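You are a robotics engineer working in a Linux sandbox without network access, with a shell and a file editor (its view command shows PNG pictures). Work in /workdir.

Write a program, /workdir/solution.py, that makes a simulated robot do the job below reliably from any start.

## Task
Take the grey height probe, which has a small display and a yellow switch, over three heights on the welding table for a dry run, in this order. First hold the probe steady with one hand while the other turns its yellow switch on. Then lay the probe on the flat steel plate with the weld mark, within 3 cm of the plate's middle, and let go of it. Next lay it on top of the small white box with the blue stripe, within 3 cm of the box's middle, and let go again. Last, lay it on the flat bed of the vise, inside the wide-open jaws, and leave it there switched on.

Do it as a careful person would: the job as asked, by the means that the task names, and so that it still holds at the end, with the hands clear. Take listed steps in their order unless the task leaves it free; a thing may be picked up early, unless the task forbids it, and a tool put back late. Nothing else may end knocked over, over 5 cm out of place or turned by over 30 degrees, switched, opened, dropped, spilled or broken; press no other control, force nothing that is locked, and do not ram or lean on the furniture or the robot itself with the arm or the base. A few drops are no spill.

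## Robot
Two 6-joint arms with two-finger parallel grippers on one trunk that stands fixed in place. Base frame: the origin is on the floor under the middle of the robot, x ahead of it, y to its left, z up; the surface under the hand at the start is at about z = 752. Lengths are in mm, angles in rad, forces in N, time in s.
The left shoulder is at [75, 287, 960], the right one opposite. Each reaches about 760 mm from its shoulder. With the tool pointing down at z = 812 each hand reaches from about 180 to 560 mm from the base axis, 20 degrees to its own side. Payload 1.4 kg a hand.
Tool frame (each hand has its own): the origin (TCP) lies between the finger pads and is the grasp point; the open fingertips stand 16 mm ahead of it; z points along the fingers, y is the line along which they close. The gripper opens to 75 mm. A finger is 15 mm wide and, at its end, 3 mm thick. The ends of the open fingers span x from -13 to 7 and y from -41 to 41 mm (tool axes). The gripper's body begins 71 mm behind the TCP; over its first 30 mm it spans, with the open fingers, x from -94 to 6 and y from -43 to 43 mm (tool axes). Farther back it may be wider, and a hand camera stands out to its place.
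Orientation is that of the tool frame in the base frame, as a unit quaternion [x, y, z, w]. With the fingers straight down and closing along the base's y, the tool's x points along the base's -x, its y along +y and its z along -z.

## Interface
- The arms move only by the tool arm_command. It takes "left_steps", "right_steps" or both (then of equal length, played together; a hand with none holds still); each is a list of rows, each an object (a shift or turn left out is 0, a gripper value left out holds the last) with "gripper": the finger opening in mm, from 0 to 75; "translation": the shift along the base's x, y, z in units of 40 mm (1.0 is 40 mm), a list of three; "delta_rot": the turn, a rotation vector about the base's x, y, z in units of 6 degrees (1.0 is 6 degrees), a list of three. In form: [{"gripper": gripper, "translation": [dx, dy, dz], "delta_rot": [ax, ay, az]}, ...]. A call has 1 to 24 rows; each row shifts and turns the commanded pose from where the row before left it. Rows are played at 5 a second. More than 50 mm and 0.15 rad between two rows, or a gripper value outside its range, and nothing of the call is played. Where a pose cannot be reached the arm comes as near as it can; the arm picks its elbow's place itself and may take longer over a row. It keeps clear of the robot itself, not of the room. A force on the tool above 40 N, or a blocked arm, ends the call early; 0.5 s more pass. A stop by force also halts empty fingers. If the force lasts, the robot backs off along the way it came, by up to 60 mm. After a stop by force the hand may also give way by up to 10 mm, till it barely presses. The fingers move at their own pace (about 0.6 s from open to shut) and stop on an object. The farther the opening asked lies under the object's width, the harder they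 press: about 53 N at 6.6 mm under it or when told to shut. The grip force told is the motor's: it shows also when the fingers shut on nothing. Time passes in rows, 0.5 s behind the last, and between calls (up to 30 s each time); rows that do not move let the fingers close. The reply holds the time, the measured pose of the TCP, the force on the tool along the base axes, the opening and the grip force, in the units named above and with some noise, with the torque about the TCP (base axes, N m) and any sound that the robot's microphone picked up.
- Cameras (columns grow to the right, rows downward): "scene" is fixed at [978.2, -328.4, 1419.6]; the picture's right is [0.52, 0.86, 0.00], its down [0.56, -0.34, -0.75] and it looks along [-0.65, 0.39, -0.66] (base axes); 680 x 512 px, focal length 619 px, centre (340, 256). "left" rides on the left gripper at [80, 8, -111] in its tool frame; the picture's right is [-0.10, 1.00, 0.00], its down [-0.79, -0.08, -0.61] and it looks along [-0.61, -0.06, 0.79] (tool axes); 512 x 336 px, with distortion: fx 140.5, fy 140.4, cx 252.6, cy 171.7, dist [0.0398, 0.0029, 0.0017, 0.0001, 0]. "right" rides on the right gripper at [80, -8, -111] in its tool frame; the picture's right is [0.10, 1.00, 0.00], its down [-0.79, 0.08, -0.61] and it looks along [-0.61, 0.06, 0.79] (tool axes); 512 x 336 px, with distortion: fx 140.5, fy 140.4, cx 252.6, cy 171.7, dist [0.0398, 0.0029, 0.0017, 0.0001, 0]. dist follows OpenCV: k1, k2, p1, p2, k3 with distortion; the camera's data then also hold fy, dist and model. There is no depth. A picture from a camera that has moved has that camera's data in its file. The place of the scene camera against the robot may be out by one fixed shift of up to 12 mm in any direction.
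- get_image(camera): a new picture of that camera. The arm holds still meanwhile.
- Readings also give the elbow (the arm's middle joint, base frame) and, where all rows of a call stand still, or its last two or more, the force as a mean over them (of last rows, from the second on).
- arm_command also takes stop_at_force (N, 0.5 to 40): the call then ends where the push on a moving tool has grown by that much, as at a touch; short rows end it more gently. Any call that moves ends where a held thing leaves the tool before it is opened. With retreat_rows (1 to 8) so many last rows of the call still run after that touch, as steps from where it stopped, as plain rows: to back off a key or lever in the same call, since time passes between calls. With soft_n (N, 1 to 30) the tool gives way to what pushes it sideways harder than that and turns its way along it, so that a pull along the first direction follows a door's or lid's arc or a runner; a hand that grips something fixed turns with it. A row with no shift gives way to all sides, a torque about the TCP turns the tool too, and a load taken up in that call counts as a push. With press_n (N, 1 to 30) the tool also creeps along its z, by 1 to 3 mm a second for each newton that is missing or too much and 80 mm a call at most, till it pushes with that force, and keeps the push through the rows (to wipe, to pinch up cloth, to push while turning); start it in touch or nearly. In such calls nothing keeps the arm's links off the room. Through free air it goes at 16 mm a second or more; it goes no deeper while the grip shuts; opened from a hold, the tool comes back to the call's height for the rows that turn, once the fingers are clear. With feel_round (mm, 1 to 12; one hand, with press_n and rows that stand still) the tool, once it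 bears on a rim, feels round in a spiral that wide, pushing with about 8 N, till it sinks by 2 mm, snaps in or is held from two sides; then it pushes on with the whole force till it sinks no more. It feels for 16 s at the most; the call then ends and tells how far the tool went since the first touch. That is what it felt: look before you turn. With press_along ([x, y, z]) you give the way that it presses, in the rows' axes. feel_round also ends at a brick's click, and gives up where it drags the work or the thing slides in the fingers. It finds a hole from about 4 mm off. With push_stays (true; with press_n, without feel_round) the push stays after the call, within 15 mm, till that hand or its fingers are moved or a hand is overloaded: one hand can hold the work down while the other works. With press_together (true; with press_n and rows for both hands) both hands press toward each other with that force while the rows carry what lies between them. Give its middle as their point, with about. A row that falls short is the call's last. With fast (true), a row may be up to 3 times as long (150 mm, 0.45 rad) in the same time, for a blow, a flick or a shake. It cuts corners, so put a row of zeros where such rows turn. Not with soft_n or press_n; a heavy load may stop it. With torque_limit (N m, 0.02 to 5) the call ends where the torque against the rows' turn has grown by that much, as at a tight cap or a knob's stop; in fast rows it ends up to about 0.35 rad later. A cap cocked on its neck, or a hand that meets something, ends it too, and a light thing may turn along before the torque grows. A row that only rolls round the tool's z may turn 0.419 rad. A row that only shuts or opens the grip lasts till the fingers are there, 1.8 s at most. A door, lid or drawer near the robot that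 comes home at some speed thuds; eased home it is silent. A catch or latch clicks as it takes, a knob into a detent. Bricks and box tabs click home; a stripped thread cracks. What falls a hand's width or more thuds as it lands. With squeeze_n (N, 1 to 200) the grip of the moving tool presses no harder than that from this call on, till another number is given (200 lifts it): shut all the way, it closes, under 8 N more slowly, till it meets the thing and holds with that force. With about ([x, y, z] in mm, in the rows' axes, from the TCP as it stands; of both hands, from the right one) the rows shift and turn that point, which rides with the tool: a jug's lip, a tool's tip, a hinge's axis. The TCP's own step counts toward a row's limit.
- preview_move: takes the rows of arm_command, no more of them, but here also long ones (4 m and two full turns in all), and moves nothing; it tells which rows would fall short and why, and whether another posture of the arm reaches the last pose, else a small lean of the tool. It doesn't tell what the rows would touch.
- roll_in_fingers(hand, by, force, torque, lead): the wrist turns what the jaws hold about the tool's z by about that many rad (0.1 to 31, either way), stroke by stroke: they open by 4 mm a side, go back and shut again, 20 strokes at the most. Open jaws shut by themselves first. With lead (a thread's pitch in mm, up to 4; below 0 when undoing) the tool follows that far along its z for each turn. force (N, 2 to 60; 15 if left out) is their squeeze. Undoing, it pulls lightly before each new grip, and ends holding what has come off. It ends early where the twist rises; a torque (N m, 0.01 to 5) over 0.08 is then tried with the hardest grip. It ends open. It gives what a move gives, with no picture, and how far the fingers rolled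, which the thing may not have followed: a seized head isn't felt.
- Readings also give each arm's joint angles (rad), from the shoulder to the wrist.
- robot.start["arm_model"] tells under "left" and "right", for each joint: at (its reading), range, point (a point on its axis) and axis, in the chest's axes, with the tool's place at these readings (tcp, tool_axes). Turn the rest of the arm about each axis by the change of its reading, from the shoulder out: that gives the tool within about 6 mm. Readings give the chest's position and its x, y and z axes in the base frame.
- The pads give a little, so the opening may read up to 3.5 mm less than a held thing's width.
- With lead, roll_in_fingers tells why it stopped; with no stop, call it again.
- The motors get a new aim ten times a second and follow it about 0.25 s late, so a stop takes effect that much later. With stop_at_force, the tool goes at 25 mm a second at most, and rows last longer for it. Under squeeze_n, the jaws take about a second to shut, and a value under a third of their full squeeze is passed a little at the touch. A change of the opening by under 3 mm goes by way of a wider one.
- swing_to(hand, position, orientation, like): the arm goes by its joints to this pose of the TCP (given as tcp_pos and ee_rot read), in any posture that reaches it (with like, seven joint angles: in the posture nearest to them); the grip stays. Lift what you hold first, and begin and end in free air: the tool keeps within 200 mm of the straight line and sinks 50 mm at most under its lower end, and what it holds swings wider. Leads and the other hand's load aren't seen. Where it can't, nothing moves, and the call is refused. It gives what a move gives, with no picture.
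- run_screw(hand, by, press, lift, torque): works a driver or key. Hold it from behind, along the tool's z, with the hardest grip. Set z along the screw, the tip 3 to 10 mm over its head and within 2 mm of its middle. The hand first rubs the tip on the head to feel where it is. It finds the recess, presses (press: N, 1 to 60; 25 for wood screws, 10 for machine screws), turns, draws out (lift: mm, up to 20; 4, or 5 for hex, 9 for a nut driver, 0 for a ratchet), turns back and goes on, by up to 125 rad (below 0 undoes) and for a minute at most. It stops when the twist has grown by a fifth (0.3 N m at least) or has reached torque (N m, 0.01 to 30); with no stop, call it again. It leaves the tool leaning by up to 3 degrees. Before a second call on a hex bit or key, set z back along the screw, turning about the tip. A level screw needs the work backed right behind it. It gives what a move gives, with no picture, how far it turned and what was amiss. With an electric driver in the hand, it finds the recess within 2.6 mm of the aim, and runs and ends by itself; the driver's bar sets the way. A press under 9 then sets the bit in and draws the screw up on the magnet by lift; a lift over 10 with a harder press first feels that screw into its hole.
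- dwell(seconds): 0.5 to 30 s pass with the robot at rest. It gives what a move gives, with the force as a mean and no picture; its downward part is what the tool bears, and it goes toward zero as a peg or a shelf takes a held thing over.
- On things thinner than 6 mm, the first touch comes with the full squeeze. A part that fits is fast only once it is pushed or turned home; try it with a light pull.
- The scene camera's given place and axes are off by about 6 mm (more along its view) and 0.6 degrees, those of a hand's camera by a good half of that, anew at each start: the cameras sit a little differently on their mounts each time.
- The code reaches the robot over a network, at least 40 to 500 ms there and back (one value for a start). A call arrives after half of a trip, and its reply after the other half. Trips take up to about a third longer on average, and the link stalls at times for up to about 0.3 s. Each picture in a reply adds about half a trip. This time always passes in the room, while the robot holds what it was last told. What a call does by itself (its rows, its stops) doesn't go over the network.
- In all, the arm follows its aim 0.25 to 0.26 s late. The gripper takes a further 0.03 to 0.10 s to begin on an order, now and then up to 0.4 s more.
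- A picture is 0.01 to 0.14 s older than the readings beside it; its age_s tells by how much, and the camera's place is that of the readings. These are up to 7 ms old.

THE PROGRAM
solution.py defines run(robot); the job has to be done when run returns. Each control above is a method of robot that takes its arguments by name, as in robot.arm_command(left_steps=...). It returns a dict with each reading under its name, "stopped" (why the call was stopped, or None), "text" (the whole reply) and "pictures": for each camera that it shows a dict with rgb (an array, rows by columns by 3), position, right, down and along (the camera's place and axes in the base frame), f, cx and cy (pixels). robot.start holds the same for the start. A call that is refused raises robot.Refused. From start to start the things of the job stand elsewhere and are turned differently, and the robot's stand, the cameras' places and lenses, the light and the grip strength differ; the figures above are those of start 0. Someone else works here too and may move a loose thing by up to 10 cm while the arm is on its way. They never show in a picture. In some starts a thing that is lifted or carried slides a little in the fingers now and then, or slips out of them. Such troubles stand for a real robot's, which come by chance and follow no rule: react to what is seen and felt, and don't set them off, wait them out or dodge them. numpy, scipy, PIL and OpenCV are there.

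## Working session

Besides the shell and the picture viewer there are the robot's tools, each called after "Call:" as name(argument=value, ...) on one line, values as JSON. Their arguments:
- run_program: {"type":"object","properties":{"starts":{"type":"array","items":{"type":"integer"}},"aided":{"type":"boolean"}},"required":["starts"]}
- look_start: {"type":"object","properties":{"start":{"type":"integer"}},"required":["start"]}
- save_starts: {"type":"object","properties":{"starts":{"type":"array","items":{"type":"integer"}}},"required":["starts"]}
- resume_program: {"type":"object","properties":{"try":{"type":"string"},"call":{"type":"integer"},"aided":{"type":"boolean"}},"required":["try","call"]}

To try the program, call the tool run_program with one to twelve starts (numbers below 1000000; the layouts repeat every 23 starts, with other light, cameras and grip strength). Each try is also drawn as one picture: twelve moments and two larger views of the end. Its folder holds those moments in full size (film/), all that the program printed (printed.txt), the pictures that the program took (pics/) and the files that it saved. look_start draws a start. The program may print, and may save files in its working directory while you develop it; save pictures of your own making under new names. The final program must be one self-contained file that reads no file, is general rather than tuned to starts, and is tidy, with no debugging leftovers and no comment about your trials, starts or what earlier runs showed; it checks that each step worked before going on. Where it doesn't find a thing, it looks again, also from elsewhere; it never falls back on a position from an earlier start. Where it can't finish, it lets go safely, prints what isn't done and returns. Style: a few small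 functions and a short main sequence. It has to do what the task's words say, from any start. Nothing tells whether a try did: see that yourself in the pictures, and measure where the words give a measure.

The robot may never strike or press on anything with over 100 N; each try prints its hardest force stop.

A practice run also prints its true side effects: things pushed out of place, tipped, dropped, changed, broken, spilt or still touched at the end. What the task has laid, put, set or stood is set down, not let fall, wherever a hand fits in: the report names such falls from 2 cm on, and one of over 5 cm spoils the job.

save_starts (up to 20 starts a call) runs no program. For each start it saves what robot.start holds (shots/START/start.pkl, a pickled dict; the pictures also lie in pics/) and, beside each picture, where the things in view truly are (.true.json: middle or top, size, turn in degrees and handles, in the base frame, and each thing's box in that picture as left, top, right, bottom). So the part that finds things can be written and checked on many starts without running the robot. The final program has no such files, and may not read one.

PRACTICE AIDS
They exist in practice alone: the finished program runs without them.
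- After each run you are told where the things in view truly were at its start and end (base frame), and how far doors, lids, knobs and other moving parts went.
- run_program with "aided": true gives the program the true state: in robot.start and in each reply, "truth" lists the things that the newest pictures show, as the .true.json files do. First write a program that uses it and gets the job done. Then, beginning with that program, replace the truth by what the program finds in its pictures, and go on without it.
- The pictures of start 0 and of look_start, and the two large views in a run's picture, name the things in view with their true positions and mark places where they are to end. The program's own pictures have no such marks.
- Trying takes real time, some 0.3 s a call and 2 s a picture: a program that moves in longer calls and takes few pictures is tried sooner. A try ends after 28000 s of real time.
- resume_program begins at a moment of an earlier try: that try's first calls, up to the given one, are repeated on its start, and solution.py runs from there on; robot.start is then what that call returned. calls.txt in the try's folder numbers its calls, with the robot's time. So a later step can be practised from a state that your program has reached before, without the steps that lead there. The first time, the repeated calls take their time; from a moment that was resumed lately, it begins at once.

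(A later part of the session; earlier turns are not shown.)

```bash
cd /workdir; ls; wc -l src/*.py; cat src/10_head.py src/20_cam.py
```

```text
arr.py
build.py
cand.py
dev.py
ds.py
ed.py
ev.py
exp_common.py
grid.py
handgeo.py
lib.py
marg.py
mont.py
pics
pv.py
reg.py
runs
shots
sim.sh
solution.py
src
start0
summ.py
t_find.py
t_plan.py
t_sim.py
tmp
tr.py
   69 src/10_head.py
   81 src/20_cam.py
  142 src/30_find.py
  138 src/40_arm.py
  151 src/50_cell.py
  118 src/60_plan.py
  195 src/70_steps.py
  894 total
"""Switch the height probe on, then lay it on the plate, on the box and in the vise.

Lengths are in mm and angles in rad. Every picture is registered on the table's
hole grid, which also tells where each hand truly is. A hand's stance is
(x, y, z, yaw, tilt): its fingers close along a level line and lean toward yaw.
"""
import itertools
from collections import namedtuple

import cv2
import numpy as np
from scipy.optimize import least_squares
from scipy.spatial.transform import Rotation

DEG = np.pi / 180
UP = np.array([0.0, 0.0, 1.0])
TABLE, PITCH = 752.0, 50.0
PLATE_TOP, BOX_TOP, BED_TOP, GUARD_TOP, JAW_TOP = TABLE + np.array([12, 50, 50, 70, 90])
PROBE_HEIGHT, PROBE_WIDTH = 30.0, 40.0
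KNOB_AT, BLADE_HEIGHT, KNOB_TRAVEL = -55.5, 18.0, 60 * DEG
PLACES = ["plate", "box", "vise"]
WORK_AREA = np.array([480.0, -30.0, 0.0])
PEDESTAL = (np.array([0.0, 0.0, 925.0]), 0.0, 130, 420)

Thing = namedtuple("Thing", "pos yaw score")


class Trouble(Exception):
    """A step could not be done."""


# ---------------------------------------------------------------- geometry

def turn(vector):
    return Rotation.from_rotvec(vector.reshape(-1, 3)).as_matrix().reshape(vector.shape + (3,))


def heading(yaw):
    return np.stack([np.cos(yaw), np.sin(yaw), np.zeros_like(yaw)], -1)


def wrap(value, period=2 * np.pi):
    return (value + period / 2) % period - period / 2


def pose(position, rotation):
    frame = np.zeros(rotation.shape[:-2] + (4, 4))
    frame[..., :3, :3], frame[..., :3, 3], frame[..., 3, 3] = rotation, position, 1
    return frame


def tool_pose(stance):
    ahead, side, tilt = heading(stance[..., 3]), heading(stance[..., 3] + np.pi / 2), stance[..., 4:]
    along = np.sin(tilt) * ahead - np.cos(tilt) * UP
    return pose(stance[..., :3], np.stack([np.cross(side, along), side, along], -1))


def carried(frame, points):
    """Points given in a frame, in the base frame."""
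    return points @ np.swapaxes(frame[..., :3, :3], -1, -2) + frame[..., None, :3, 3]


def gap(new, old):
    """The shift and the rotation vector that lead from one pose to another."""
    spin = new[..., :3, :3] @ np.swapaxes(old[..., :3, :3], -1, -2)
    vector = Rotation.from_matrix(spin.reshape(-1, 3, 3)).as_rotvec().reshape(spin.shape[:-1])
    return np.concatenate([new[..., :3, 3] - old[..., :3, 3], vector], -1)


# ---------------------------------------------------------------- cameras

HIDDEN, SEEN, HOLE = range(3)


class Camera:
    """One picture with the pose and lens it was taken with."""

    def __init__(self, picture):
        self.rgb = np.ascontiguousarray(picture["rgb"])
        self.marks = np.full(self.rgb.shape[:2], SEEN, np.uint8)
        self.pos = np.array(picture["position"], float)
        self.axes = Rotation.from_matrix(np.array([picture[k] for k in ("right", "down", "along")]).T).as_matrix()
        self.focal = np.array([picture["f"], picture.get("fy", picture["f"])])
        self.centre = np.array([picture["cx"], picture["cy"]]) - 0.5
        self.dist = np.array(picture.get("dist", np.zeros(5)), float)

    def move(self, change, pivot):
        """Shift the camera by change[:3] and turn it about the pivot by change[3:]."""
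        spin = turn(change[3:])
        self.pos, self.axes = pivot + change[:3] + spin @ (self.pos - pivot), spin @ self.axes

    def project(self, points):
        local = (points - self.pos) @ self.axes
        x, y = np.moveaxis(np.clip(local[..., :2] / np.maximum(local[..., 2:], 1e-6), -4, 4), -1, 0)
        k1, k2, p1, p2, _ = self.dist
        r2 = x * x + y * y
        gain = 1 + k1 * r2 + k2 * r2 * r2 + 2 * p1 * y + 2 * p2 * x
        return np.stack([x * gain + p2 * r2, y * gain + p1 * r2], -1) * self.focal + self.centre

    def mark(self, corners, label):
        """Label the part of the picture that this convex body covers."""
        if np.all((corners - self.pos) @ self.axes[:, 2] > 0):
            cv2.fillConvexPoly(self.marks, cv2.convexHull(self.project(corners).round().astype(np.int32)), label)

    def from_above(self, centre, half, step):
        """The picture laid onto the level plane through centre (rows along x), and its marks."""
        line = np.arange(-half, half + 1) * step
        points = np.stack(np.broadcast_arrays(line[:, None], line[None], 0.0), -1) + centre
        where = self.project(points).astype(np.float32)
        return (cv2.remap(self.rgb, where, None, cv2.INTER_LINEAR, borderMode=cv2.BORDER_REPLICATE),
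                cv2.remap(self.marks, where, None, cv2.INTER_NEAREST))


def spot_holes(camera, centre, radius, step=1.25):
    """Table points that look like holes: small spots of contrast in an even ring."""
    half = int(radius / step)
    rgb, valid = camera.from_above(np.r_[centre[:2], TABLE], half, step)
    grey = cv2.cvtColor(rgb, cv2.COLOR_RGB2GRAY)
    light = np.log(grey + np.float32(25))
    contrast = np.abs(light - np.log(cv2.medianBlur(grey, 13) + np.float32(25)))
    spot = cv2.GaussianBlur(contrast, (0, 0), 2.6 / step)
    ring = (np.abs(np.hypot(*np.mgrid[-12:13, -12:13]) * step - 12) < 3).astype(np.float32)
    busy, mean, square = (cv2.filter2D(image, -1, ring / ring.sum()) for image in (contrast, light, light * light))
    even = (spot > np.maximum(0.025, 4 * busy)) & (spot * spot > 1.3 * (square - mean * mean))
    found = even & (spot == cv2.dilate(spot, np.ones((17, 17)))) & (cv2.erode(valid, np.ones((7, 7))) > 0)
    return np.c_[(np.argwhere(found) - half) * step + centre[:2], np.full(found.sum(), TABLE)]


def fit_grid(camera, spots, pivot, corner, angle, height):
    """The camera move that puts the spots on the grid through corner, and its covariance; or None."""
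    def on_table(change):
        spin = turn(change[..., 3:])
        eye = (pivot + change[..., :3] + spin @ (camera.pos - pivot))[..., None, :]
        rays = (spots - camera.pos) @ np.swapaxes(spin, -1, -2)
        return eye[..., :2] - rays[..., :2] / rays[..., 2:] * (eye[..., 2:] - TABLE) - corner

    tries = np.array(list(itertools.product([0], [0], np.linspace(-height, height, 7), *[np.linspace(-angle, angle, 11)] * 3)))
    waves = np.exp(-2j * np.pi / PITCH * on_table(tries)).sum(1)
    best = np.abs(waves).sum(1).argmax()
    change = np.r_[np.angle(waves[best]) * PITCH / (2 * np.pi), tries[best, 2:]]
    for limit in (8, 5, 3.5):
        nodes = np.round(on_table(change) / PITCH) * PITCH
        good = np.hypot(*(on_table(change) - nodes).T) < limit
        if good.sum() < 10 + 0.1 * len(spots):
            return None
        fit = least_squares(lambda x: (on_table(x) - nodes)[good].ravel(), change, loss="soft_l1", x_scale=[1] * 3 + [0.01] * 3)
        change = fit.x
    return change, np.linalg.pinv(fit.jac.T @ fit.jac)
```

```bash
cd /workdir; cat src/30_find.py
```

```text
# ---------------------------------------------------------------- finding things

class Sheet:
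    """A picture seen from above in a thing's own axes (u ahead, v to its left), for all shifts at once."""

    def __init__(self, camera, centre, reach, size, step):
        self.camera, self.centre, self.step = camera, centre, step
        self.shifts = int(reach / step)
        self.half = self.shifts + int(size / step) + 2
        self.planes = {}

    def cues(self, height, yaw):
        """Maps of brightness, colours and edges on the level plane this far above the centre."""
        if height not in self.planes:
            rgb, marks = self.camera.from_above(self.centre + height * UP, self.half, self.step)
            red, green, blue = cv2.split(np.log(cv2.GaussianBlur(rgb.astype(np.float32), (0, 0), 1 / self.step) + 12))
            self.planes[height] = cv2.merge([(red + green + blue) / 3, red - green, green - blue, marks.astype(np.float32)])
        spin = cv2.getRotationMatrix2D((self.half, self.half), -yaw / DEG, 1)
        light, red, yellow, marks = cv2.split(cv2.warpAffine(self.planes[height], spin, (2 * self.half + 1,) * 2))
        du, dv = (1 - 0.02 / (0.02 + np.abs(slope)) for slope in np.gradient(light, self.step))
        return dict(light=light, red=red, yellow=yellow, across=du - dv / 2, along=dv - du / 2, rough=du + dv,
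                    valid=marks > SEEN - 0.01, hole=np.maximum(marks - SEEN, 0))

    def means(self, height, yaw):
        """A function that gives the mean of a cue over a rectangle (nan where that is mostly hidden)."""
        cues = self.cues(height, yaw)
        sums = {"valid": cv2.integral(cues["valid"].astype(np.uint8))}

        def total(name, u0, u1, v0, v1):
            if name not in sums:
                sums[name] = cv2.integral(cues[name] * cues["valid"])
            first = self.half - self.shifts + np.round(np.array([u0, u1, v0, v1]) / self.step).astype(int) + [0, 1, 0, 1]
            a, b, c, d = (slice(k, k + 2 * self.shifts + 1) for k in first)
            return sums[name][b, d] - sums[name][a, d] - sums[name][b, c] + sums[name][a, c]

        def mean(name, u0, u1, v0, v1):
            count = total("valid", u0, u1, v0, v1)
            enough = count * self.step ** 2 > 0.25 * (u1 - u0) * (v1 - v0)
            return total(name, u0, u1, v0, v1) / np.where(enough, count, np.nan)
        return mean


def evidence(value, full):
    """A cue as a vote from -1 to 1; what is hidden does not vote."""
    return np.nan_to_num(np.tanh(value / full))


def agreement(votes, other_votes):
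    """High only where both kinds of cue are there."""
    return np.sqrt(np.maximum(np.mean(votes, 0), 0) * np.maximum(np.mean(other_votes, 0), 0))


def rate_probe(sheet, yaw):
    """A pale display on a dark top, and a yellow knob behind it."""
    top, knob = sheet.means(0, yaw), sheet.means(6, yaw)
    rims = [top("light", -17, 46, 7, 10) - top("light", -17, 46, 12, 15),
            top("light", -17, 46, -10, -7) - top("light", -17, 46, -15, -12),
            top("light", -17.5, -14.5, -9, 9) - top("light", -22.5, -19.5, -9, 9),
            top("light", 43.5, 46.5, -9, 9) - top("light", 48.5, 51.5, -9, 9)]
    yellow = knob("yellow", KNOB_AT - 8, KNOB_AT + 8, -8, 8) - top("yellow", -34, -24, -14, 14)
    return agreement([evidence(rim, 0.7) for rim in rims], [evidence(yellow, 0.5)])


def rate_plate(sheet, yaw):
    """A smooth rectangle without holes and with a weld line down its middle."""
    top = sheet.means(0, yaw)
    lines = [top("along", -66, 66, v - 2, v + 2) for v in (-50, 50)] + [top("along", -52, 52, -2, 2)]
    lines += [top("across", u - 2, u + 2, -46, 46) for u in (-70, 70)]
    rough = np.fmax(top("rough", -62, 62, 22, 42), top("rough", -62, 62, -42, -22))
    return sum(evidence(line, 0.25) for line in lines) / 5 - evidence(rough, 2) - evidence(top("hole", -64, 64, -44, 44), 0.06)


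def rate_box(sheet, yaw):
    """A white label with a blue stripe along one side and a red line of text."""
    top = sheet.means(0, yaw)

    def blue(*area):
        return -top("yellow", *area) - top("red", *area)
    stripe = [blue(0, 44, 18, 29) - blue(0, 44, 3, 14), blue(-44, 0, 18, 29) - blue(-44, 0, 3, 14),
              blue(36, 44, 18, 29) - blue(46, 54, 18, 29), blue(0, 44, 24, 29) - blue(0, 44, 31, 36),
              top("light", -42, 42, -29, -24) - top("light", 0, 44, 18, 29)]
    text = top("red", -26, 26, -22, -11) - np.fmax(top("red", -26, 26, -3, 10), top("red", -26, 26, -29, -25))
    return agreement([evidence(cue, 0.4) for cue in stripe], [evidence(text, 0.08)])


def rate_vise(sheet, yaw):
    """The edges of two jaws on a dark body without holes, and a screw behind; u runs toward the fixed jaw."""
    bed, screw, top = (sheet.means(height, yaw) for height in (0, 19, JAW_TOP - BED_TOP))
    lines = [top("across", u - 2, u + 2, -40, 40) for u in (74, 48.5, -51.5, -74, -138.5, -160.5)]
    lines += [plane("along", *span, v - 2, v + 2) for v in (-43.5, 43.5)
              for plane, span in ((top, (51, 72)), (bed, (-45, 45)), (top, (-72, -53)), (top, (-159, -140)))]
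    dark = np.fmax(bed("light", -160, 70, 60, 110), bed("light", -160, 70, -110, -60)) - top("light", -160, 70, -35, 35)
    thread = [screw("rough", *span, -8, 8) - np.fmax(screw("rough", *span, 14, 30), screw("rough", *span, -30, -14))
              for span in ((-215, -180), (-136, -120))]
    rough = np.fmax(bed("rough", -35, 35, -35, 35), top("rough", -125, -82, -25, 25))
    score = np.mean([evidence(cue, 0.3) for cue in lines + 2 * [dark, *thread]], 0) - evidence(rough, 5)
    square = 0.9 + 0.1 * np.cos(4 * yaw)  # a vise is likelier to be bolted square to the table
    return square * (score - evidence(bed("hole", -156, 70, -38, 38), 0.06))


def rate_guard(sheet, yaw):
    """A bright straight edge on top of a pale upright panel."""
    top, panel = sheet.means(0, yaw), sheet.means(-30, yaw)

    def ridge(u0, u1):
        return top("light", u0, u1, -2, 2) - np.fmax(top("light", u0, u1, 4, 8), top("light", u0, u1, -8, -4))
    edge = [ridge(-62, -22), ridge(-20, 20), ridge(22, 62)]
    pale = [panel("light", *inside, -2, 2) - panel("light", *outside, -2, 2)
            for inside, outside in (((-60, -30), (-90, -72)), ((30, 60), (72, 90)))]
    return agreement([evidence(cue, 0.2) for cue in edge], [evidence(cue, 0.4) for cue in pale])


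# How each thing is rated, how far it extends from its middle, the height of its top, and the least score that counts.
Kind = namedtuple("Kind", "rate size top least")
KINDS = {"probe": Kind(rate_probe, 70, TABLE + PROBE_HEIGHT, 0.65), "plate": Kind(rate_plate, 90, PLATE_TOP, 0.78),
         "box": Kind(rate_box, 66, BOX_TOP, 0.7), "vise": Kind(rate_vise, 218, BED_TOP, 0.55),
         "guard": Kind(rate_guard, 92, GUARD_TOP, 0.6)}


def best_match(cameras, kind, centre, reach, yaws, step):
    sheets = [Sheet(camera, centre, reach, KINDS[kind].size, step) for camera in cameras]
    best = Thing(centre, 0.0, -1.0)
    for yaw in yaws:
        score = np.linalg.norm([np.maximum(KINDS[kind].rate(sheet, yaw), 0) for sheet in sheets], axis=0)
        if score.max() > best.score:
            u, v = (np.array(np.unravel_index(score.argmax(), score.shape)) - sheets[0].shifts) * step
            best = Thing(centre + u * heading(yaw) + v * heading(yaw + np.pi / 2), wrap(yaw), score.max())
    return best


def match(cameras, kind, centre, reach):
    """The best place for a thing's top, within reach of centre and at its height."""
    rough = best_match(cameras, kind, centre, reach, np.arange(0, 360, 6) * DEG, 2.0)
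    return best_match(cameras, kind, rough.pos, 5, rough.yaw + np.arange(-4, 4.1, 0.5) * DEG, 0.5)


def print_on_display(cameras, probe):
    """How much print the probe's display shows."""
    means = [Sheet(camera, probe.pos, 0, KINDS["probe"].size, 1.0).means(0, probe.yaw) for camera in cameras]
    return [float(np.nan_to_num(top("across", -10, 40, -4, 4)).max()) for top in means]
```

```bash
cd /workdir; cat src/40_arm.py src/50_cell.py
```

```text
# ---------------------------------------------------------------- arms

JOINT_STEP = np.array([0.08, 0.05, 0.045, 0.08, 0.1, 0.12])  # the most that a joint turns in one row


def between(start, end, step=25.0, angle=0.1):
    """Stances along the straight way from one to another."""
    count = int(max(np.linalg.norm((end - start)[:3]) / step, np.linalg.norm((end - start)[3:]) / angle)) + 1
    return np.linspace(start, end, count + 1)[1:]


def raised(stance, height):
    return stance + [0, 0, height, 0, 0]


class Arm:
    """One arm: its kinematics, the errors of its readings, and its moves."""

    def __init__(self, robot, side):
        start, model = robot.start, robot.start["arm_model"][side]
        self.robot, self.side, self.used = robot, side, np.any(model["axis"], 1)
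        self.home, self.limits, self.points, axes = (np.array(model[key])[self.used] for key in ("at", "range", "point", "axis"))
        self.axes = axes / np.linalg.norm(axes, axis=1, keepdims=True)
        self.chest = pose(start["chest position"], np.transpose(start["chest axes"]))
        self.tool = pose(model["tcp"], Rotation.from_matrix(np.transpose(model["tool_axes"])).as_matrix())
        self.base = carried(self.chest, self.points)[0]
        self.error = np.zeros(12)  # six joint offsets, a shift of the arm's base and one of its camera
        self.doubt = np.diag([0.015, 0.02, 0.03, 0.035, 0.035, 0.05, 5, 5, 2, 2, 2, 2]) ** 2
        self.lag = np.zeros(6)  # how far the joints' aims lead their readings
        self.sounds = []
        self.read(start)
        self.aim = self.chain(self.joints)[0]
        self.stance = np.r_[self.true_pose()[:3, 3], 0, 0]
        self.hold = None  # the grip with which the hand has taken the probe

    def read(self, reply):
        self.joints = np.array(reply[self.side + "_joint angles"])[self.used]
        self.opening = reply[self.side + "_opening"]
        self.sounds.append(str(reply.get("heard")))

    def chain(self, joints):
        """The tool's pose at these joint angles, and its Jacobian."""
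        frame, points, axes = self.chest, [], []
        for k, (point, axis) in enumerate(zip(self.points, self.axes)):
            spin = turn((joints[..., k, None] - self.home[k]) * axis)
            frame = frame @ pose(point - spin @ point, spin)
            points.append(frame[..., :3, :3] @ point + frame[..., :3, 3])
            axes.append(frame[..., :3, :3] @ axis)
        frame, points, axes = frame @ self.tool, np.stack(points, -1), np.stack(axes, -1)
        return frame, np.concatenate([np.cross(axes, frame[..., :3, 3:] - points, axis=-2), axes], -2)

    def true_pose(self):
        frame = self.chain(self.joints + self.error[:6])[0]
        return pose(frame[:3, 3] + self.error[6:9], frame[:3, :3])

    def place_camera(self, camera):
        """Move a camera from where the readings put it to where it is reckoned to be."""
        read, true = self.chain(self.joints)[0], self.true_pose()
        camera.move(gap(true, read) + np.r_[true[:3, :3] @ self.error[9:], 0, 0, 0], read[:3, 3])

    def learn(self, miss, noise):
        """Kalman update of the errors from how far the hand's camera was off; False if that is not credible."""
        frame, slope = self.chain(self.joints + self.error[:6])
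        slope = np.c_[slope, np.eye(6, 3), np.eye(6, 3) @ frame[:3, :3]]
        doubt = self.doubt + np.diag([0.001] * 3 + [0.004] * 3 + [0.7] * 3 + [0] * 3) ** 2
        weight = np.linalg.inv(slope @ doubt @ slope.T + 4 * noise + np.diag([0.5] * 3 + [0.003] * 3) ** 2)
        if miss @ weight @ miss > 60:
            return False
        gain = doubt @ slope.T @ weight
        self.error, self.doubt = self.error + gain @ miss, doubt - gain @ slope @ doubt
        return True

    def bearing(self, stances):
        return np.arctan2(stances[..., 1] - self.base[1], stances[..., 0] - self.base[0])

    def unwound(self, stances):
        """The same stances, with the yaw that the wrist can turn to."""
        return stances - np.round((stances[..., 3] - self.bearing(stances)) / (2 * np.pi))[..., None] * [0, 0, 0, 2 * np.pi, 0]

    def solve(self, stances):
        """The joint readings at which the hand truly takes these stances, and how far they keep from the limits."""
        wanted, scale = tool_pose(stances - np.r_[self.error[6:9], 0, 0]), np.repeat([1, 200], 3)
        joints = np.zeros(stances.shape[:-1] + (6,)) + [0, 0.6, 1.4, 0.8, np.pi / 2, 0]
        joints[..., 0] = self.bearing(stances) * self.axes[0, 2]
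        joints[..., 5] = wrap(stances[..., 3] - self.bearing(stances)) * self.axes[5, 2]
        for _ in range(14):
            frame, slope = self.chain(joints)
            miss, across = gap(wanted, frame) * scale, np.swapaxes(slope, -1, -2) * scale
            step = np.linalg.solve(across @ np.swapaxes(across, -1, -2) + 100 * np.eye(6), across @ miss[..., None])[..., 0]
            joints = np.clip(joints + step / np.maximum(1, 2 * np.abs(step).max(-1, keepdims=True)), *self.limits.T)
        room = np.minimum(joints - self.limits[:, 0] - [0, 0, 0.45, 0, 0, 0], self.limits[:, 1] - joints).min(-1)
        return joints - self.error[:6], np.where(np.linalg.norm(miss, axis=-1) < 1, room, -1)

    def play(self, rows, **options):
        """Send rows; False if the robot stopped short of their end."""
        for first in range(0, len(rows), 24):
            reply = self.robot.arm_command(**{self.side + "_steps": rows[first:first + 24]}, **options)
            self.read(reply)
            if reply["stopped"] or "out of reach" in reply["text"]:
                self.aim, self.lag = self.chain(self.joints)[0], np.zeros(6)
                self.stance = np.r_[self.true_pose()[:3, 3], self.stance[3:]]
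                return False
        return True

    def follow(self, stances):
        """Go through stances, slowly enough for the elbow to keep up with its motor."""
        goals = self.solve(stances)[0] + self.lag
        rows = []
        for start, goal in zip([self.joints + self.lag, *goals], goals):
            count = int(np.max(np.abs(goal - start) / JOINT_STEP)) + 1
            for aim in self.chain(np.linspace(start, goal, count + 1)[1:])[0]:
                step, self.aim = gap(aim, self.aim), aim
                parts = int(max(np.linalg.norm(step[:3]) / 45, np.linalg.norm(step[3:]) / 0.14)) + 1
                rows += [{"translation": list(step[:3] / 40 / parts), "delta_rot": list(step[3:] / (6 * DEG) / parts)}] * parts
        self.stance = self.unwound(stances[-1])
        return self.play(rows)

    def miss(self):
        return gap(tool_pose(self.stance), self.true_pose())

    def glide(self, stance, step=15.0, within=2.0):
        """Go straight to a stance in short moves that make up for the joints' friction; False if held back."""
        stance = self.unwound(stance)
        for goal in [*between(self.stance, stance, step), stance, stance, stance]:
            self.lag = np.clip(self.lag + self.solve(self.stance)[0] - self.joints, -0.04, 0.04)
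            if not self.follow(goal[None]):
                return False
            if np.allclose(goal, stance) and np.linalg.norm(self.miss() * np.repeat([1, 100], 3)) < within:
                break
        return np.linalg.norm(self.miss()[:3]) < 6

    def grip(self, opening):
        return self.play([{"gripper": opening}] * 3)

    def holds(self):
        return self.hold is not None and self.opening > 25


# ---------------------------------------------------------------- the table and what is on it

# Upright blocks in a thing's own axes: from u, to u, half width, top (above the thing's place).
BLOCKS = {"probe": [(-76, 76, 20, 0), (KNOB_AT - 12, KNOB_AT + 12, 12, BLADE_HEIGHT)],
          "plate": [(-70, 70, 50, 0)], "box": [(-45, 45, 30, 0)], "guard": [(-75, 75, 8, 0)],
          "vise": [(-162, 76, 45, 0), (49, 76, 45, 40), (-162, -50, 45, 40), (-320, -162, 17, 38)]}


def blocks_of(things):
    return [(thing.pos + (u0 + u1) / 2 * heading(thing.yaw) + top * UP, thing.yaw, (u1 - u0) / 2, half)
            for kind, thing in things.items() for u0, u1, half, top in BLOCKS[kind]]


def corners_of(block):
    centre, yaw, length, width = block
    return carried(pose(centre, turn(yaw * UP)), lattice((-length, length), (-width, width), (TABLE - centre[2], 0)))


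def distance_to(block, points):
    centre, yaw, length, width = block
    u, v, z = np.moveaxis((points - centre) @ turn(yaw * UP), -1, 0)
    return np.maximum(np.maximum(np.abs(u) - length, np.abs(v) - width), z)


def lattice(*spans, step=np.inf):
    lines = [np.unique(np.linspace(low, high, int((high - low) / step) + 2)) for low, high in spans]
    return np.array(list(itertools.product(*lines)))


def finger_points(opening):
    """The outer face of the finger on the tool's +y side."""
    return np.vstack([lattice((-13 + 1.2 * (z - 16), 7), (opening / 2 + 3 + 0.3 * (16 - z),) * 2, (z, z), step=25)
                      for z in (16, 0, -17, -34, -52)])


def hand_points(opening):
    """The fingers, the palm, the camera with its bracket and the wrist, in the tool's frame."""
    finger = finger_points(opening)
    return np.vstack([finger, finger * [1, -1, 1], lattice((-94, 6), (-43, 43), (-62, -62), step=30),
                      lattice((74, 98), (-20, 20), (-129, -105), step=25), lattice((6, 74), (-8, 8), (-106, -106), step=25),
                      lattice((-76, -12), (-32, 32), (-200, -130))])


class Cell:
    """The two arms, the cameras' latest pictures and what they have shown."""

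    def __init__(self, robot):
        self.robot, self.things = robot, {}
        self.arms = self.left, self.right = Arm(robot, "left"), Arm(robot, "right")
        self.holes = np.zeros((41, 41), bool)  # the grid's holes seen so far, with the robot in the middle
        self.corner, self.scene_error = np.zeros(2), None

    def cells(self, points):
        index = np.clip(np.round((points[..., :2] - self.corner) / PITCH), -20, 20).astype(int) + 20
        return index[..., 0], index[..., 1]

    def picture(self, name):
        return Camera(self.robot.get_image(camera=name)["pictures"][name])

    def note_holes(self, camera, spots):
        """Remember the spots that lie on the grid, and mark them in their picture."""
        holes = spots[np.hypot(*wrap(spots[:, :2] - self.corner, PITCH).T) < 3.5]
        self.holes[self.cells(holes)] = True
        for hole in holes:
            camera.mark(hole + lattice((-4, 4), (-4, 4), (0, 0)), HOLE)

    def overview(self):
        """A picture of the fixed camera. Its first one lays down where the hole grid is."""
        camera = self.picture("scene")
        if self.scene_error is None:
            fit = fit_grid(camera, spot_holes(camera, WORK_AREA, 600), camera.pos, 0, 2 * DEG, 24)
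            if fit is None:
                raise Trouble("the table's holes are not to be seen")
            self.corner, self.scene_error = -fit[0][:2], fit[0] * [0, 0, 1, 1, 1, 1]
        camera.move(self.scene_error, camera.pos)
        self.note_holes(camera, spot_holes(camera, WORK_AREA, 600))
        return camera

    def look(self, arm):
        """A picture of a hand's camera, which also corrects that arm's errors where it shows enough holes."""
        for _ in range(2):
            camera, tip = self.picture(arm.side), arm.true_pose()
            arm.place_camera(camera)
            for side in (1, -1):
                finger = np.vstack([finger_points(arm.opening), finger_points(arm.opening - 12)]) * [1, side, 1]
                camera.mark(carried(tip, finger), HIDDEN)
            angle, height = (2.5 * DEG, 9) if arm.error.any() else (9 * DEG, 15)
            fit = fit_grid(camera, spot_holes(camera, tip[:3, 3], 350), tip[:3, 3], self.corner, angle, height)
            if fit and arm.learn(*fit):
                camera.move(fit[0], tip[:3, 3])
                self.note_holes(camera, spot_holes(camera, tip[:3, 3], 350))
                break
            arm.read(self.robot.dwell(seconds=2))
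        return camera

    def probe(self):
        return np.r_[self.things["probe"].pos, self.things["probe"].yaw, 0]

    def support(self, place):
        """The height of what a thing at this place would lie on."""
        blocks = blocks_of({kind: self.things[kind] for kind in ("plate", "box", "vise") if kind in self.things})
        return max([TABLE] + [block[0][2] for block in blocks if distance_to(block, np.r_[place[:2], 0]) < 0])

    def crowding(self, points, margin, without=()):
        """A cost for sets of points (..., n, 3) that come within margin of things, or low over table not seen to be bare."""
        blocks = blocks_of({kind: thing for kind, thing in self.things.items() if kind not in without})
        room = np.array([distance_to(block, points).min(-1) for block in blocks + [PEDESTAL]] + [points[..., 2].min(-1) - TABLE])
        cost = (np.maximum(1 - room / margin, 0) ** 2 * 10 + 100 * (room < 0)).sum(0)
        return cost + 0.2 * (self.doubtful()[self.cells(points)] & (points[..., 2] < JAW_TOP + 10)).sum(-1)

    def doubtful(self):
        """Grid cells behind the table's front row that show no hole and belong to no known thing."""
        nodes = np.dstack([(np.dstack(np.indices(self.holes.shape)) - 20) * PITCH + self.corner, 0 * self.holes])
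        known = np.any([distance_to(block, nodes) < 40 for block in blocks_of(self.things)], 0)
        return ~self.holes & ~known & (np.cumsum(self.holes.sum(1) > 3) > 0)[:, None]

    def locate(self, kind, cameras, reach=None):
        """Find a thing in these pictures, within reach of where it was or anywhere; False if it is not seen."""
        centre, heights = self.things[kind].pos if reach else WORK_AREA, [KINDS[kind].top]
        if kind == "probe":
            heights = [centre[2]] if reach else PROBE_HEIGHT + np.array([TABLE, PLATE_TOP, BOX_TOP])
        best = max((match(cameras, kind, np.r_[centre[:2], height], reach or 380) for height in heights), key=lambda thing: thing.score)
        if kind == "probe":
            best = self.settle(cameras, best)
        if best.score >= KINDS[kind].least:
            self.things[kind] = best
        return best.score >= KINDS[kind].least

    def settle(self, cameras, probe):
        """The probe on what lies under it, unless the cameras clearly agree on another height, as when it leans."""
        resting, yaws = self.support(probe.pos) + PROBE_HEIGHT, probe.yaw + np.array([-5, 0, 5]) * DEG
        heights = [resting, *np.arange(TABLE, JAW_TOP + 1, 6) + PROBE_HEIGHT]
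        tries = [best_match(cameras, "probe", np.r_[probe.pos[:2], height], 45, yaws, 1.5) for height in heights]
        best = max(tries, key=lambda thing: thing.score * (1.15 if thing is tries[0] else 1))
        return best_match(cameras, "probe", best.pos, 4, best.yaw + np.arange(-4, 4.1, 0.5) * DEG, 0.5)

    def find_all(self, cameras):
        """Find the probe and whatever else is not yet known; gives the first thing that is missing."""
        for kind in ("vise", "plate", "box", "probe"):
            if (kind == "probe" or kind not in self.things) and not self.locate(kind, cameras):
                return kind
        for block, camera in itertools.product(blocks_of({"vise": self.things["vise"]}), cameras):
            camera.mark(corners_of(block), HIDDEN)
        self.locate("guard", cameras)
        return None

    def keep_track(self, cameras):
        """Follow the plate and the box in case someone has moved them; gives those that were seen."""
        return [kind for kind in ("plate", "box") if kind in self.things and self.locate(kind, cameras, 130)]
```

```bash
cd /workdir; cat src/60_plan.py src/70_steps.py
```

```text
# ---------------------------------------------------------------- planning
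# A spot is a pose of the probe with a cost: x, y, z of its top, yaw, cost.
# A grip is the hand's yaw against the probe's, its tilt, and how far short of the probe's middle it stands.

GRIPS = np.array([(side, tilt * DEG, back) for side in (0, np.pi) for tilt, back in
                  [*itertools.product((-15, 0, 12, 24, 32, 38, 44, 50), (0, 12, 24, 36)), (56, 36), (62, 42), (67, 42)]])
STEADYING_GRIP = np.array([np.pi, 40 * DEG, 46])
GRIP_DEPTH, OPEN, HOPELESS = 8.0, 56.0, 100.0


def grip_stance(spot, grip):
    yaw = spot[..., 3] + grip[..., 0]
    position = spot[..., :3] - grip[..., 2:] * heading(yaw) - GRIP_DEPTH * UP
    return np.concatenate([position, np.stack(np.broadcast_arrays(yaw, grip[..., 1]), -1)], -1)


def knob_stance(spot, angle):
    """The fingertips astride the switch's blade when that is turned by angle."""
    yaw = spot[..., 3] + np.pi / 2 - angle
    position = spot[..., :3] + KNOB_AT * heading(spot[..., 3]) - 6 * heading(yaw) + (BLADE_HEIGHT + 5) * UP
    return np.concatenate([position, np.stack(np.broadcast_arrays(yaw, 42 * DEG), -1)], -1)


def probe_points(spot):
    return carried(pose(spot[..., :3], turn(spot[..., 3:4] * UP)), lattice((-76, 76), (-20, 20), (-PROBE_HEIGHT,) * 2, step=22))


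def strain(arm, stances, least=0.12):
    """A cost for stances near the joints' limits."""
    room = arm.solve(stances)[1]
    return np.where(room < least, 10 * HOPELESS, 100 * np.maximum(0.4 - room, 0) ** 2)


def stance_cost(cell, arm, stances, opening=OPEN):
    points = carried(tool_pose(stances), hand_points(opening))
    return np.maximum(strain(arm, stances), strain(arm, raised(stances, 50))) + cell.crowding(points, 15, ["probe"])


def grip_costs(cell, spots):
    """By arm, spot and grip."""
    stances = grip_stance(spots[:, None], GRIPS)
    return np.array([stance_cost(cell, arm, stances) for arm in cell.arms]) + (GRIPS[:, 1] / 0.6) ** 2 + (GRIPS[:, 2] / 20) ** 2


def switching_cost(cell, spots):
    turning = [stance_cost(cell, cell.left, knob_stance(spots, angle), 25) for angle in np.linspace(0, KNOB_TRAVEL, 3)]
    crossed = HOPELESS * (np.abs(wrap(spots[..., 3] + 97 * DEG)) > 45 * DEG)
    return stance_cost(cell, cell.right, grip_stance(spots, STEADYING_GRIP)) + np.max(turning, 0) + crossed


def spots_on(cell, place):
    """The spots that will do on a thing, on the bare table, or on the table where both hands can work the switch."""
    if place in ("table", "switch"):
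        spots = np.array([(x, y, TABLE + PROBE_HEIGHT, yaw * DEG, 0) for x in range(260, 561, 20) for y in range(-160, 321, 20)
                          for yaw in (range(-135, -59, 15) if place == "switch" else range(0, 360, 45))])
        spots = spots[cell.holes[cell.cells(probe_points(spots))].all(-1)]
        spots[:, 4] = cell.crowding(probe_points(spots) + 2 * UP, 35, ["probe"])
        spots[:, 4] += switching_cost(cell, spots) if place == "switch" else np.hypot(spots[:, 0] - 400, spots[:, 1]) / 100
        return spots[np.argsort(spots[:, 4])[:60]]
    thing = cell.things[place]
    if place == "vise":
        inward = heading(thing.yaw + np.pi / 2) * -np.sign(heading(thing.yaw + np.pi / 2)[0])
        choices = [(shift * inward, yaw, (shift / 8) ** 2) for shift in (0, 8, 16, 22) for yaw in (-np.pi / 2, np.pi / 2)]
    else:
        choices = [(0, yaw, 2 * np.sin(yaw) ** 2) for yaw in np.arange(0, 360, 15) * DEG]
    spots = np.array([(*thing.pos + shift + PROBE_HEIGHT * UP, thing.yaw + yaw, cost) for shift, yaw, cost in choices])
    spots[:, 4] += cell.crowding(probe_points(spots) + 2 * UP, 25, ["probe", place])
    return spots


def putting_costs(cell, places):
    """The spots of the first place and, by arm, spot and grip, what it costs to put the probe there and go on."""
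    spots = spots_on(cell, places[0])
    here = grip_costs(cell, spots)
    total = here + spots[:, 4:]
    if places[1:]:
        onward = (here + putting_costs(cell, places[1:])[1].min(1, initial=np.inf)[:, None]).min((0, 2))
        total += np.minimum(onward - onward.min(initial=np.inf), HOPELESS / 2)[:, None]
    return spots, total


def ways(start, end, height):
    """Ways from a stance to above another: up, by a corner that may be drawn back, and over."""
    choices = itertools.product(range(0, 140, 15), ((0.5, 0), *itertools.product((0, 0.5, 1), (70, 140))), (True, False))
    for rise, (share, back), steep in choices:
        corners = np.array([start, start + share * (end - start), raised(end, height)])
        corners[1, :3] -= back * heading(corners[1, 3])
        corners[1, 2] = corners[2, 2] + rise
        corners[:, 2] = np.maximum(corners[:, 2], corners[1, 2] * steep)
        yield rise / 2, corners


def route(cell, arm, goal, height):
    """The corners of the clearest low way to a goal that comes down to it from at least this height."""
    start, end = arm.unwound(np.array([arm.stance, goal]))
    load = np.zeros((0, 3))
    if arm.holds():
        load = carried(np.linalg.inv(tool_pose(grip_stance(np.zeros(5), arm.hold))), probe_points(np.zeros(5)))
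    rated = []
    for cost, corners in ways(start, end, height):
        path = np.vstack([between(a, b, 12) for a, b in itertools.pairwise([start, *corners, raised(end, 10)])])
        points = carried(tool_pose(path), np.vstack([load, hand_points(arm.opening)]))
        crowding = cell.crowding(points, 25, ["probe"] * arm.holds())
        if arm.holds():  # a probe that slips should not fall onto anything tall
            cost += 3 * np.sum(cell.crowding(points[:, :len(load)] * [1, 1, 0] + (BED_TOP + 11) * UP, 10, ["probe"]) > 5)
        if crowding.max() < HOPELESS:
            rated.append((cost + crowding.sum() + 0.3 * len(path), path, corners))
    best = (np.inf, None)
    for cost, path, corners in sorted(rated, key=lambda way: way[0]):
        if cost < best[0]:
            strains = strain(arm, path, 0.02) / 10
            if strains.max() < HOPELESS and cost + strains.sum() < best[0]:
                best = cost + strains.sum(), corners
    if best[1] is None:
        raise Trouble("no clear way was found")
    return best[1]


# ---------------------------------------------------------------- steps

# Stances of the left hand, mirrored for the right: out of the way, and looking the table over.
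PARKED = (290, 380, 950, 0.3, 0.2)
VIEWS = ((410, 160, 945, -0.2, 0.4), (540, 140, 945, -0.3, 0.55), (330, 260, 945, -0.7, 0.25))


def travel(cell, arm, goal, height=0.0):
    """Go to a stance at least this high above a goal."""
    corners = route(cell, arm, goal, height)
    arm.lag = np.zeros(6)
    if not arm.follow(np.vstack([between(a, b) for a, b in itertools.pairwise([arm.stance, *corners])])):
        raise Trouble("the hand was stopped on its way or lost its load")


def go_to(cell, arm, left_stance):
    side = np.sign(arm.base[1])
    stance = np.array(left_stance) * [1, side, 1, side, 1]
    if arm.stance[2] < JAW_TOP + 80:
        travel(cell, arm, stance)
    elif not np.allclose(arm.stance, stance, atol=20) and not arm.follow(between(arm.stance, stance)):
        raise Trouble("the hand was stopped on its way")


def survey(cell):
    """Look the table over with all three cameras, from further views as long as something is missing."""
    cell.overview()
    views = []
    for view in VIEWS:
        for arm in cell.arms:
            go_to(cell, arm, view)
            views.append(cell.look(arm))
            go_to(cell, arm, PARKED)
        cameras = [cell.overview(), *views]
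        cell.keep_track(cameras)
        missing = cell.find_all(cameras)
        if not missing:
            return
    raise Trouble(f"the {missing} was not found")


def check_probe(cell, arm, leeway):
    """Look at the probe again, with the fixed camera and this arm's, and insist that it is where it was."""
    before, cameras = cell.things["probe"], [cell.overview(), cell.look(arm)]
    if not cell.locate("probe", cameras, 35):
        raise Trouble("the probe is not where it was expected")
    after = cell.things["probe"]
    if np.linalg.norm(after.pos - before.pos) > leeway or abs(wrap(after.yaw - before.yaw)) > leeway / 80:
        raise Trouble("the probe has shifted")
    return cameras


def take_hold(cell, arm, grip):
    """Come down over the probe and shut the fingers on it."""
    arm.grip(OPEN)
    travel(cell, arm, grip_stance(cell.probe(), grip), 60)
    check_probe(cell, arm, 15)
    if not arm.glide(grip_stance(cell.probe(), grip)):
        raise Trouble("the fingers did not get round the probe")
    arm.grip(0)
    if abs(arm.opening - PROBE_WIDTH + 1) > 4:
        raise Trouble("the grip missed the probe")
    arm.hold = grip


def let_go(arm, opening=OPEN):
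    arm.grip(opening)
    arm.hold = None
    arm.glide(raised(arm.stance, 50), within=5)


def set_down(cell, arm, spot, lowest=-9):
    """Sink in short steps till something bears the probe, stop pressing and let go."""
    stance = grip_stance(spot, arm.hold)
    arm.glide(raised(stance, 28), within=3)
    heights = [arm.true_pose()[2, 3] - stance[2]] * 4
    for height in range(24, lowest - 20, -4):
        if heights[-1] < lowest or not (arm.holds() and arm.follow(raised(stance, height)[None])):
            break
        heights.append(arm.true_pose()[2, 3] - stance[2])
        steps = 2 if heights[-1] < 6 else 4  # friction also holds the hand up, so an early stop has to last longer
        if heights[-1 - steps] - heights[-1] < 2.5 and (height < 0 or heights[0] - heights[-1] > 4):
            arm.follow(raised(stance, heights[-1] - 2)[None])
            cell.things["probe"] = Thing(spot[:3], spot[3], 0)
            return let_go(arm)
    raise Trouble("the probe could not be set down")


def look_ahead(cell, arm, place, spot):
    """Stop beside a loose place, where the load does not hide it, and give the spot as it now lies."""
    stance, before = grip_stance(spot, arm.hold), cell.things[place].pos
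    aside = np.r_[85 * heading(stance[3] + np.pi / 2), 0, 0]
    stops = np.array([raised(stance + side * aside, height) for side in (1, -1) for height in (25, 60, 95)])
    costs = stance_cost(cell, arm, stops) + stops[:, 2] / 5 + np.hypot(*(stops - arm.stance)[:, :2].T) / 20
    for stop in stops[np.argsort(costs)[:3]]:
        travel(cell, arm, stop, 10)
        if place in cell.keep_track([cell.overview(), cell.look(arm)]):
            return spot + np.r_[cell.things[place].pos - before, 0, 0]
    raise Trouble(f"the {place} is out of sight")


def move_probe(cell, places):
    """Take the probe to the first place, with a grip and at a yaw that suit the places after it."""
    spots, costs = putting_costs(cell, places)
    total = grip_costs(cell, cell.probe()[None])[:, 0] + costs.min(1, initial=np.inf)
    if total.min() > 2 * HOPELESS:
        raise Trouble(f"no hand can take the probe to the {places[0]}")
    hand, choice = np.unravel_index(total.argmin(), total.shape)
    arm, grip, spot = cell.arms[hand], GRIPS[choice], spots[costs[hand, :, choice].argmin()]
    go_to(cell, cell.arms[1 - hand], PARKED)
    take_hold(cell, arm, grip)
    if not arm.glide(raised(arm.stance, 35), step=20, within=6):
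        raise Trouble("the probe could not be lifted or slipped out")
    if places[0] in ("plate", "box"):
        spot = look_ahead(cell, arm, places[0], spot)
    travel(cell, arm, grip_stance(spot, grip), 35)
    if places[0] not in ("plate", "box"):
        cell.look(arm)
    set_down(cell, arm, spot)
    return check_probe(cell, arm, 30)


def turn_switch(cell, arm):
    """Pinch the switch's blade and turn it to its stop; True if it clicked."""
    arm.grip(25)
    travel(cell, arm, knob_stance(cell.probe(), 0), 35)
    check_probe(cell, arm, 15)
    spot = cell.probe()
    arm.glide(knob_stance(spot, 0), step=8)
    cell.look(arm)
    if not arm.glide(knob_stance(spot, 0), within=1.5):
        raise Trouble("the fingers did not get round the switch")
    arm.grip(0)
    if not 2 < arm.opening < 10:
        raise Trouble("the grip missed the switch")
    arm.sounds.clear()
    arm.follow(knob_stance(spot, np.linspace(0, KNOB_TRAVEL + 4 * DEG, 13)[1:]))
    let_go(arm, 25)
    return any("click" in sound for sound in arm.sounds)


def switch_on(cell):
    move_probe(cell, ["switch", *PLACES])
    go_to(cell, cell.left, PARKED)
    take_hold(cell, cell.right, STEADYING_GRIP)
    clicked = turn_switch(cell, cell.left)
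    go_to(cell, cell.left, PARKED)
    let_go(cell.right)
    if not clicked:
        raise Trouble("the switch did not take")


def lay_on(cell, place):
    move_probe(cell, PLACES[PLACES.index(place):])
    off = cell.things["probe"].pos - cell.things[place].pos
    if np.hypot(*off[:2]) > (34 if place == "vise" else 23) or abs(off[2] - PROBE_HEIGHT) > 7:
        raise Trouble(f"the probe does not lie in the middle of the {place}")


def clear_hands(cell):
    """Put the probe back if a hand has it, and take both hands out of the way."""
    for arm in cell.arms:
        if arm.holds() and np.linalg.norm((arm.stance - grip_stance(cell.probe(), arm.hold))[:3]) > 10:
            travel(cell, arm, grip_stance(cell.probe(), arm.hold), 35)
            set_down(cell, arm, cell.probe(), lowest=-60)
        elif arm.stance[2] < JAW_TOP or arm.holds():
            let_go(arm, OPEN if arm.opening > 30 else 25)
        arm.hold = None
        go_to(cell, arm, PARKED)


def persist(cell, step, *arguments):
    """Do a step; after a mishap clear the hands, look again and start it anew. False if it cannot be done."""
    for attempt in range(6):
        try:
            if attempt:
                clear_hands(cell)
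                survey(cell)
            step(cell, *arguments)
            return True
        except (Trouble, cell.robot.Refused) as trouble:
            reason = trouble
    print(f"Gave up: {reason}.")
    return False


def run(robot):
    cell = Cell(robot)
    steps = [("find the things", survey), ("switch the probe on", switch_on)]
    steps += [(f"lay the probe on the {place}", lay_on, place) for place in PLACES]
    while steps and persist(cell, *steps[0][1:]):
        steps.pop(0)
    persist(cell, clear_hands)
    if steps:
        print("Not done: " + ", ".join(step[0] for step in steps) + ".")
```

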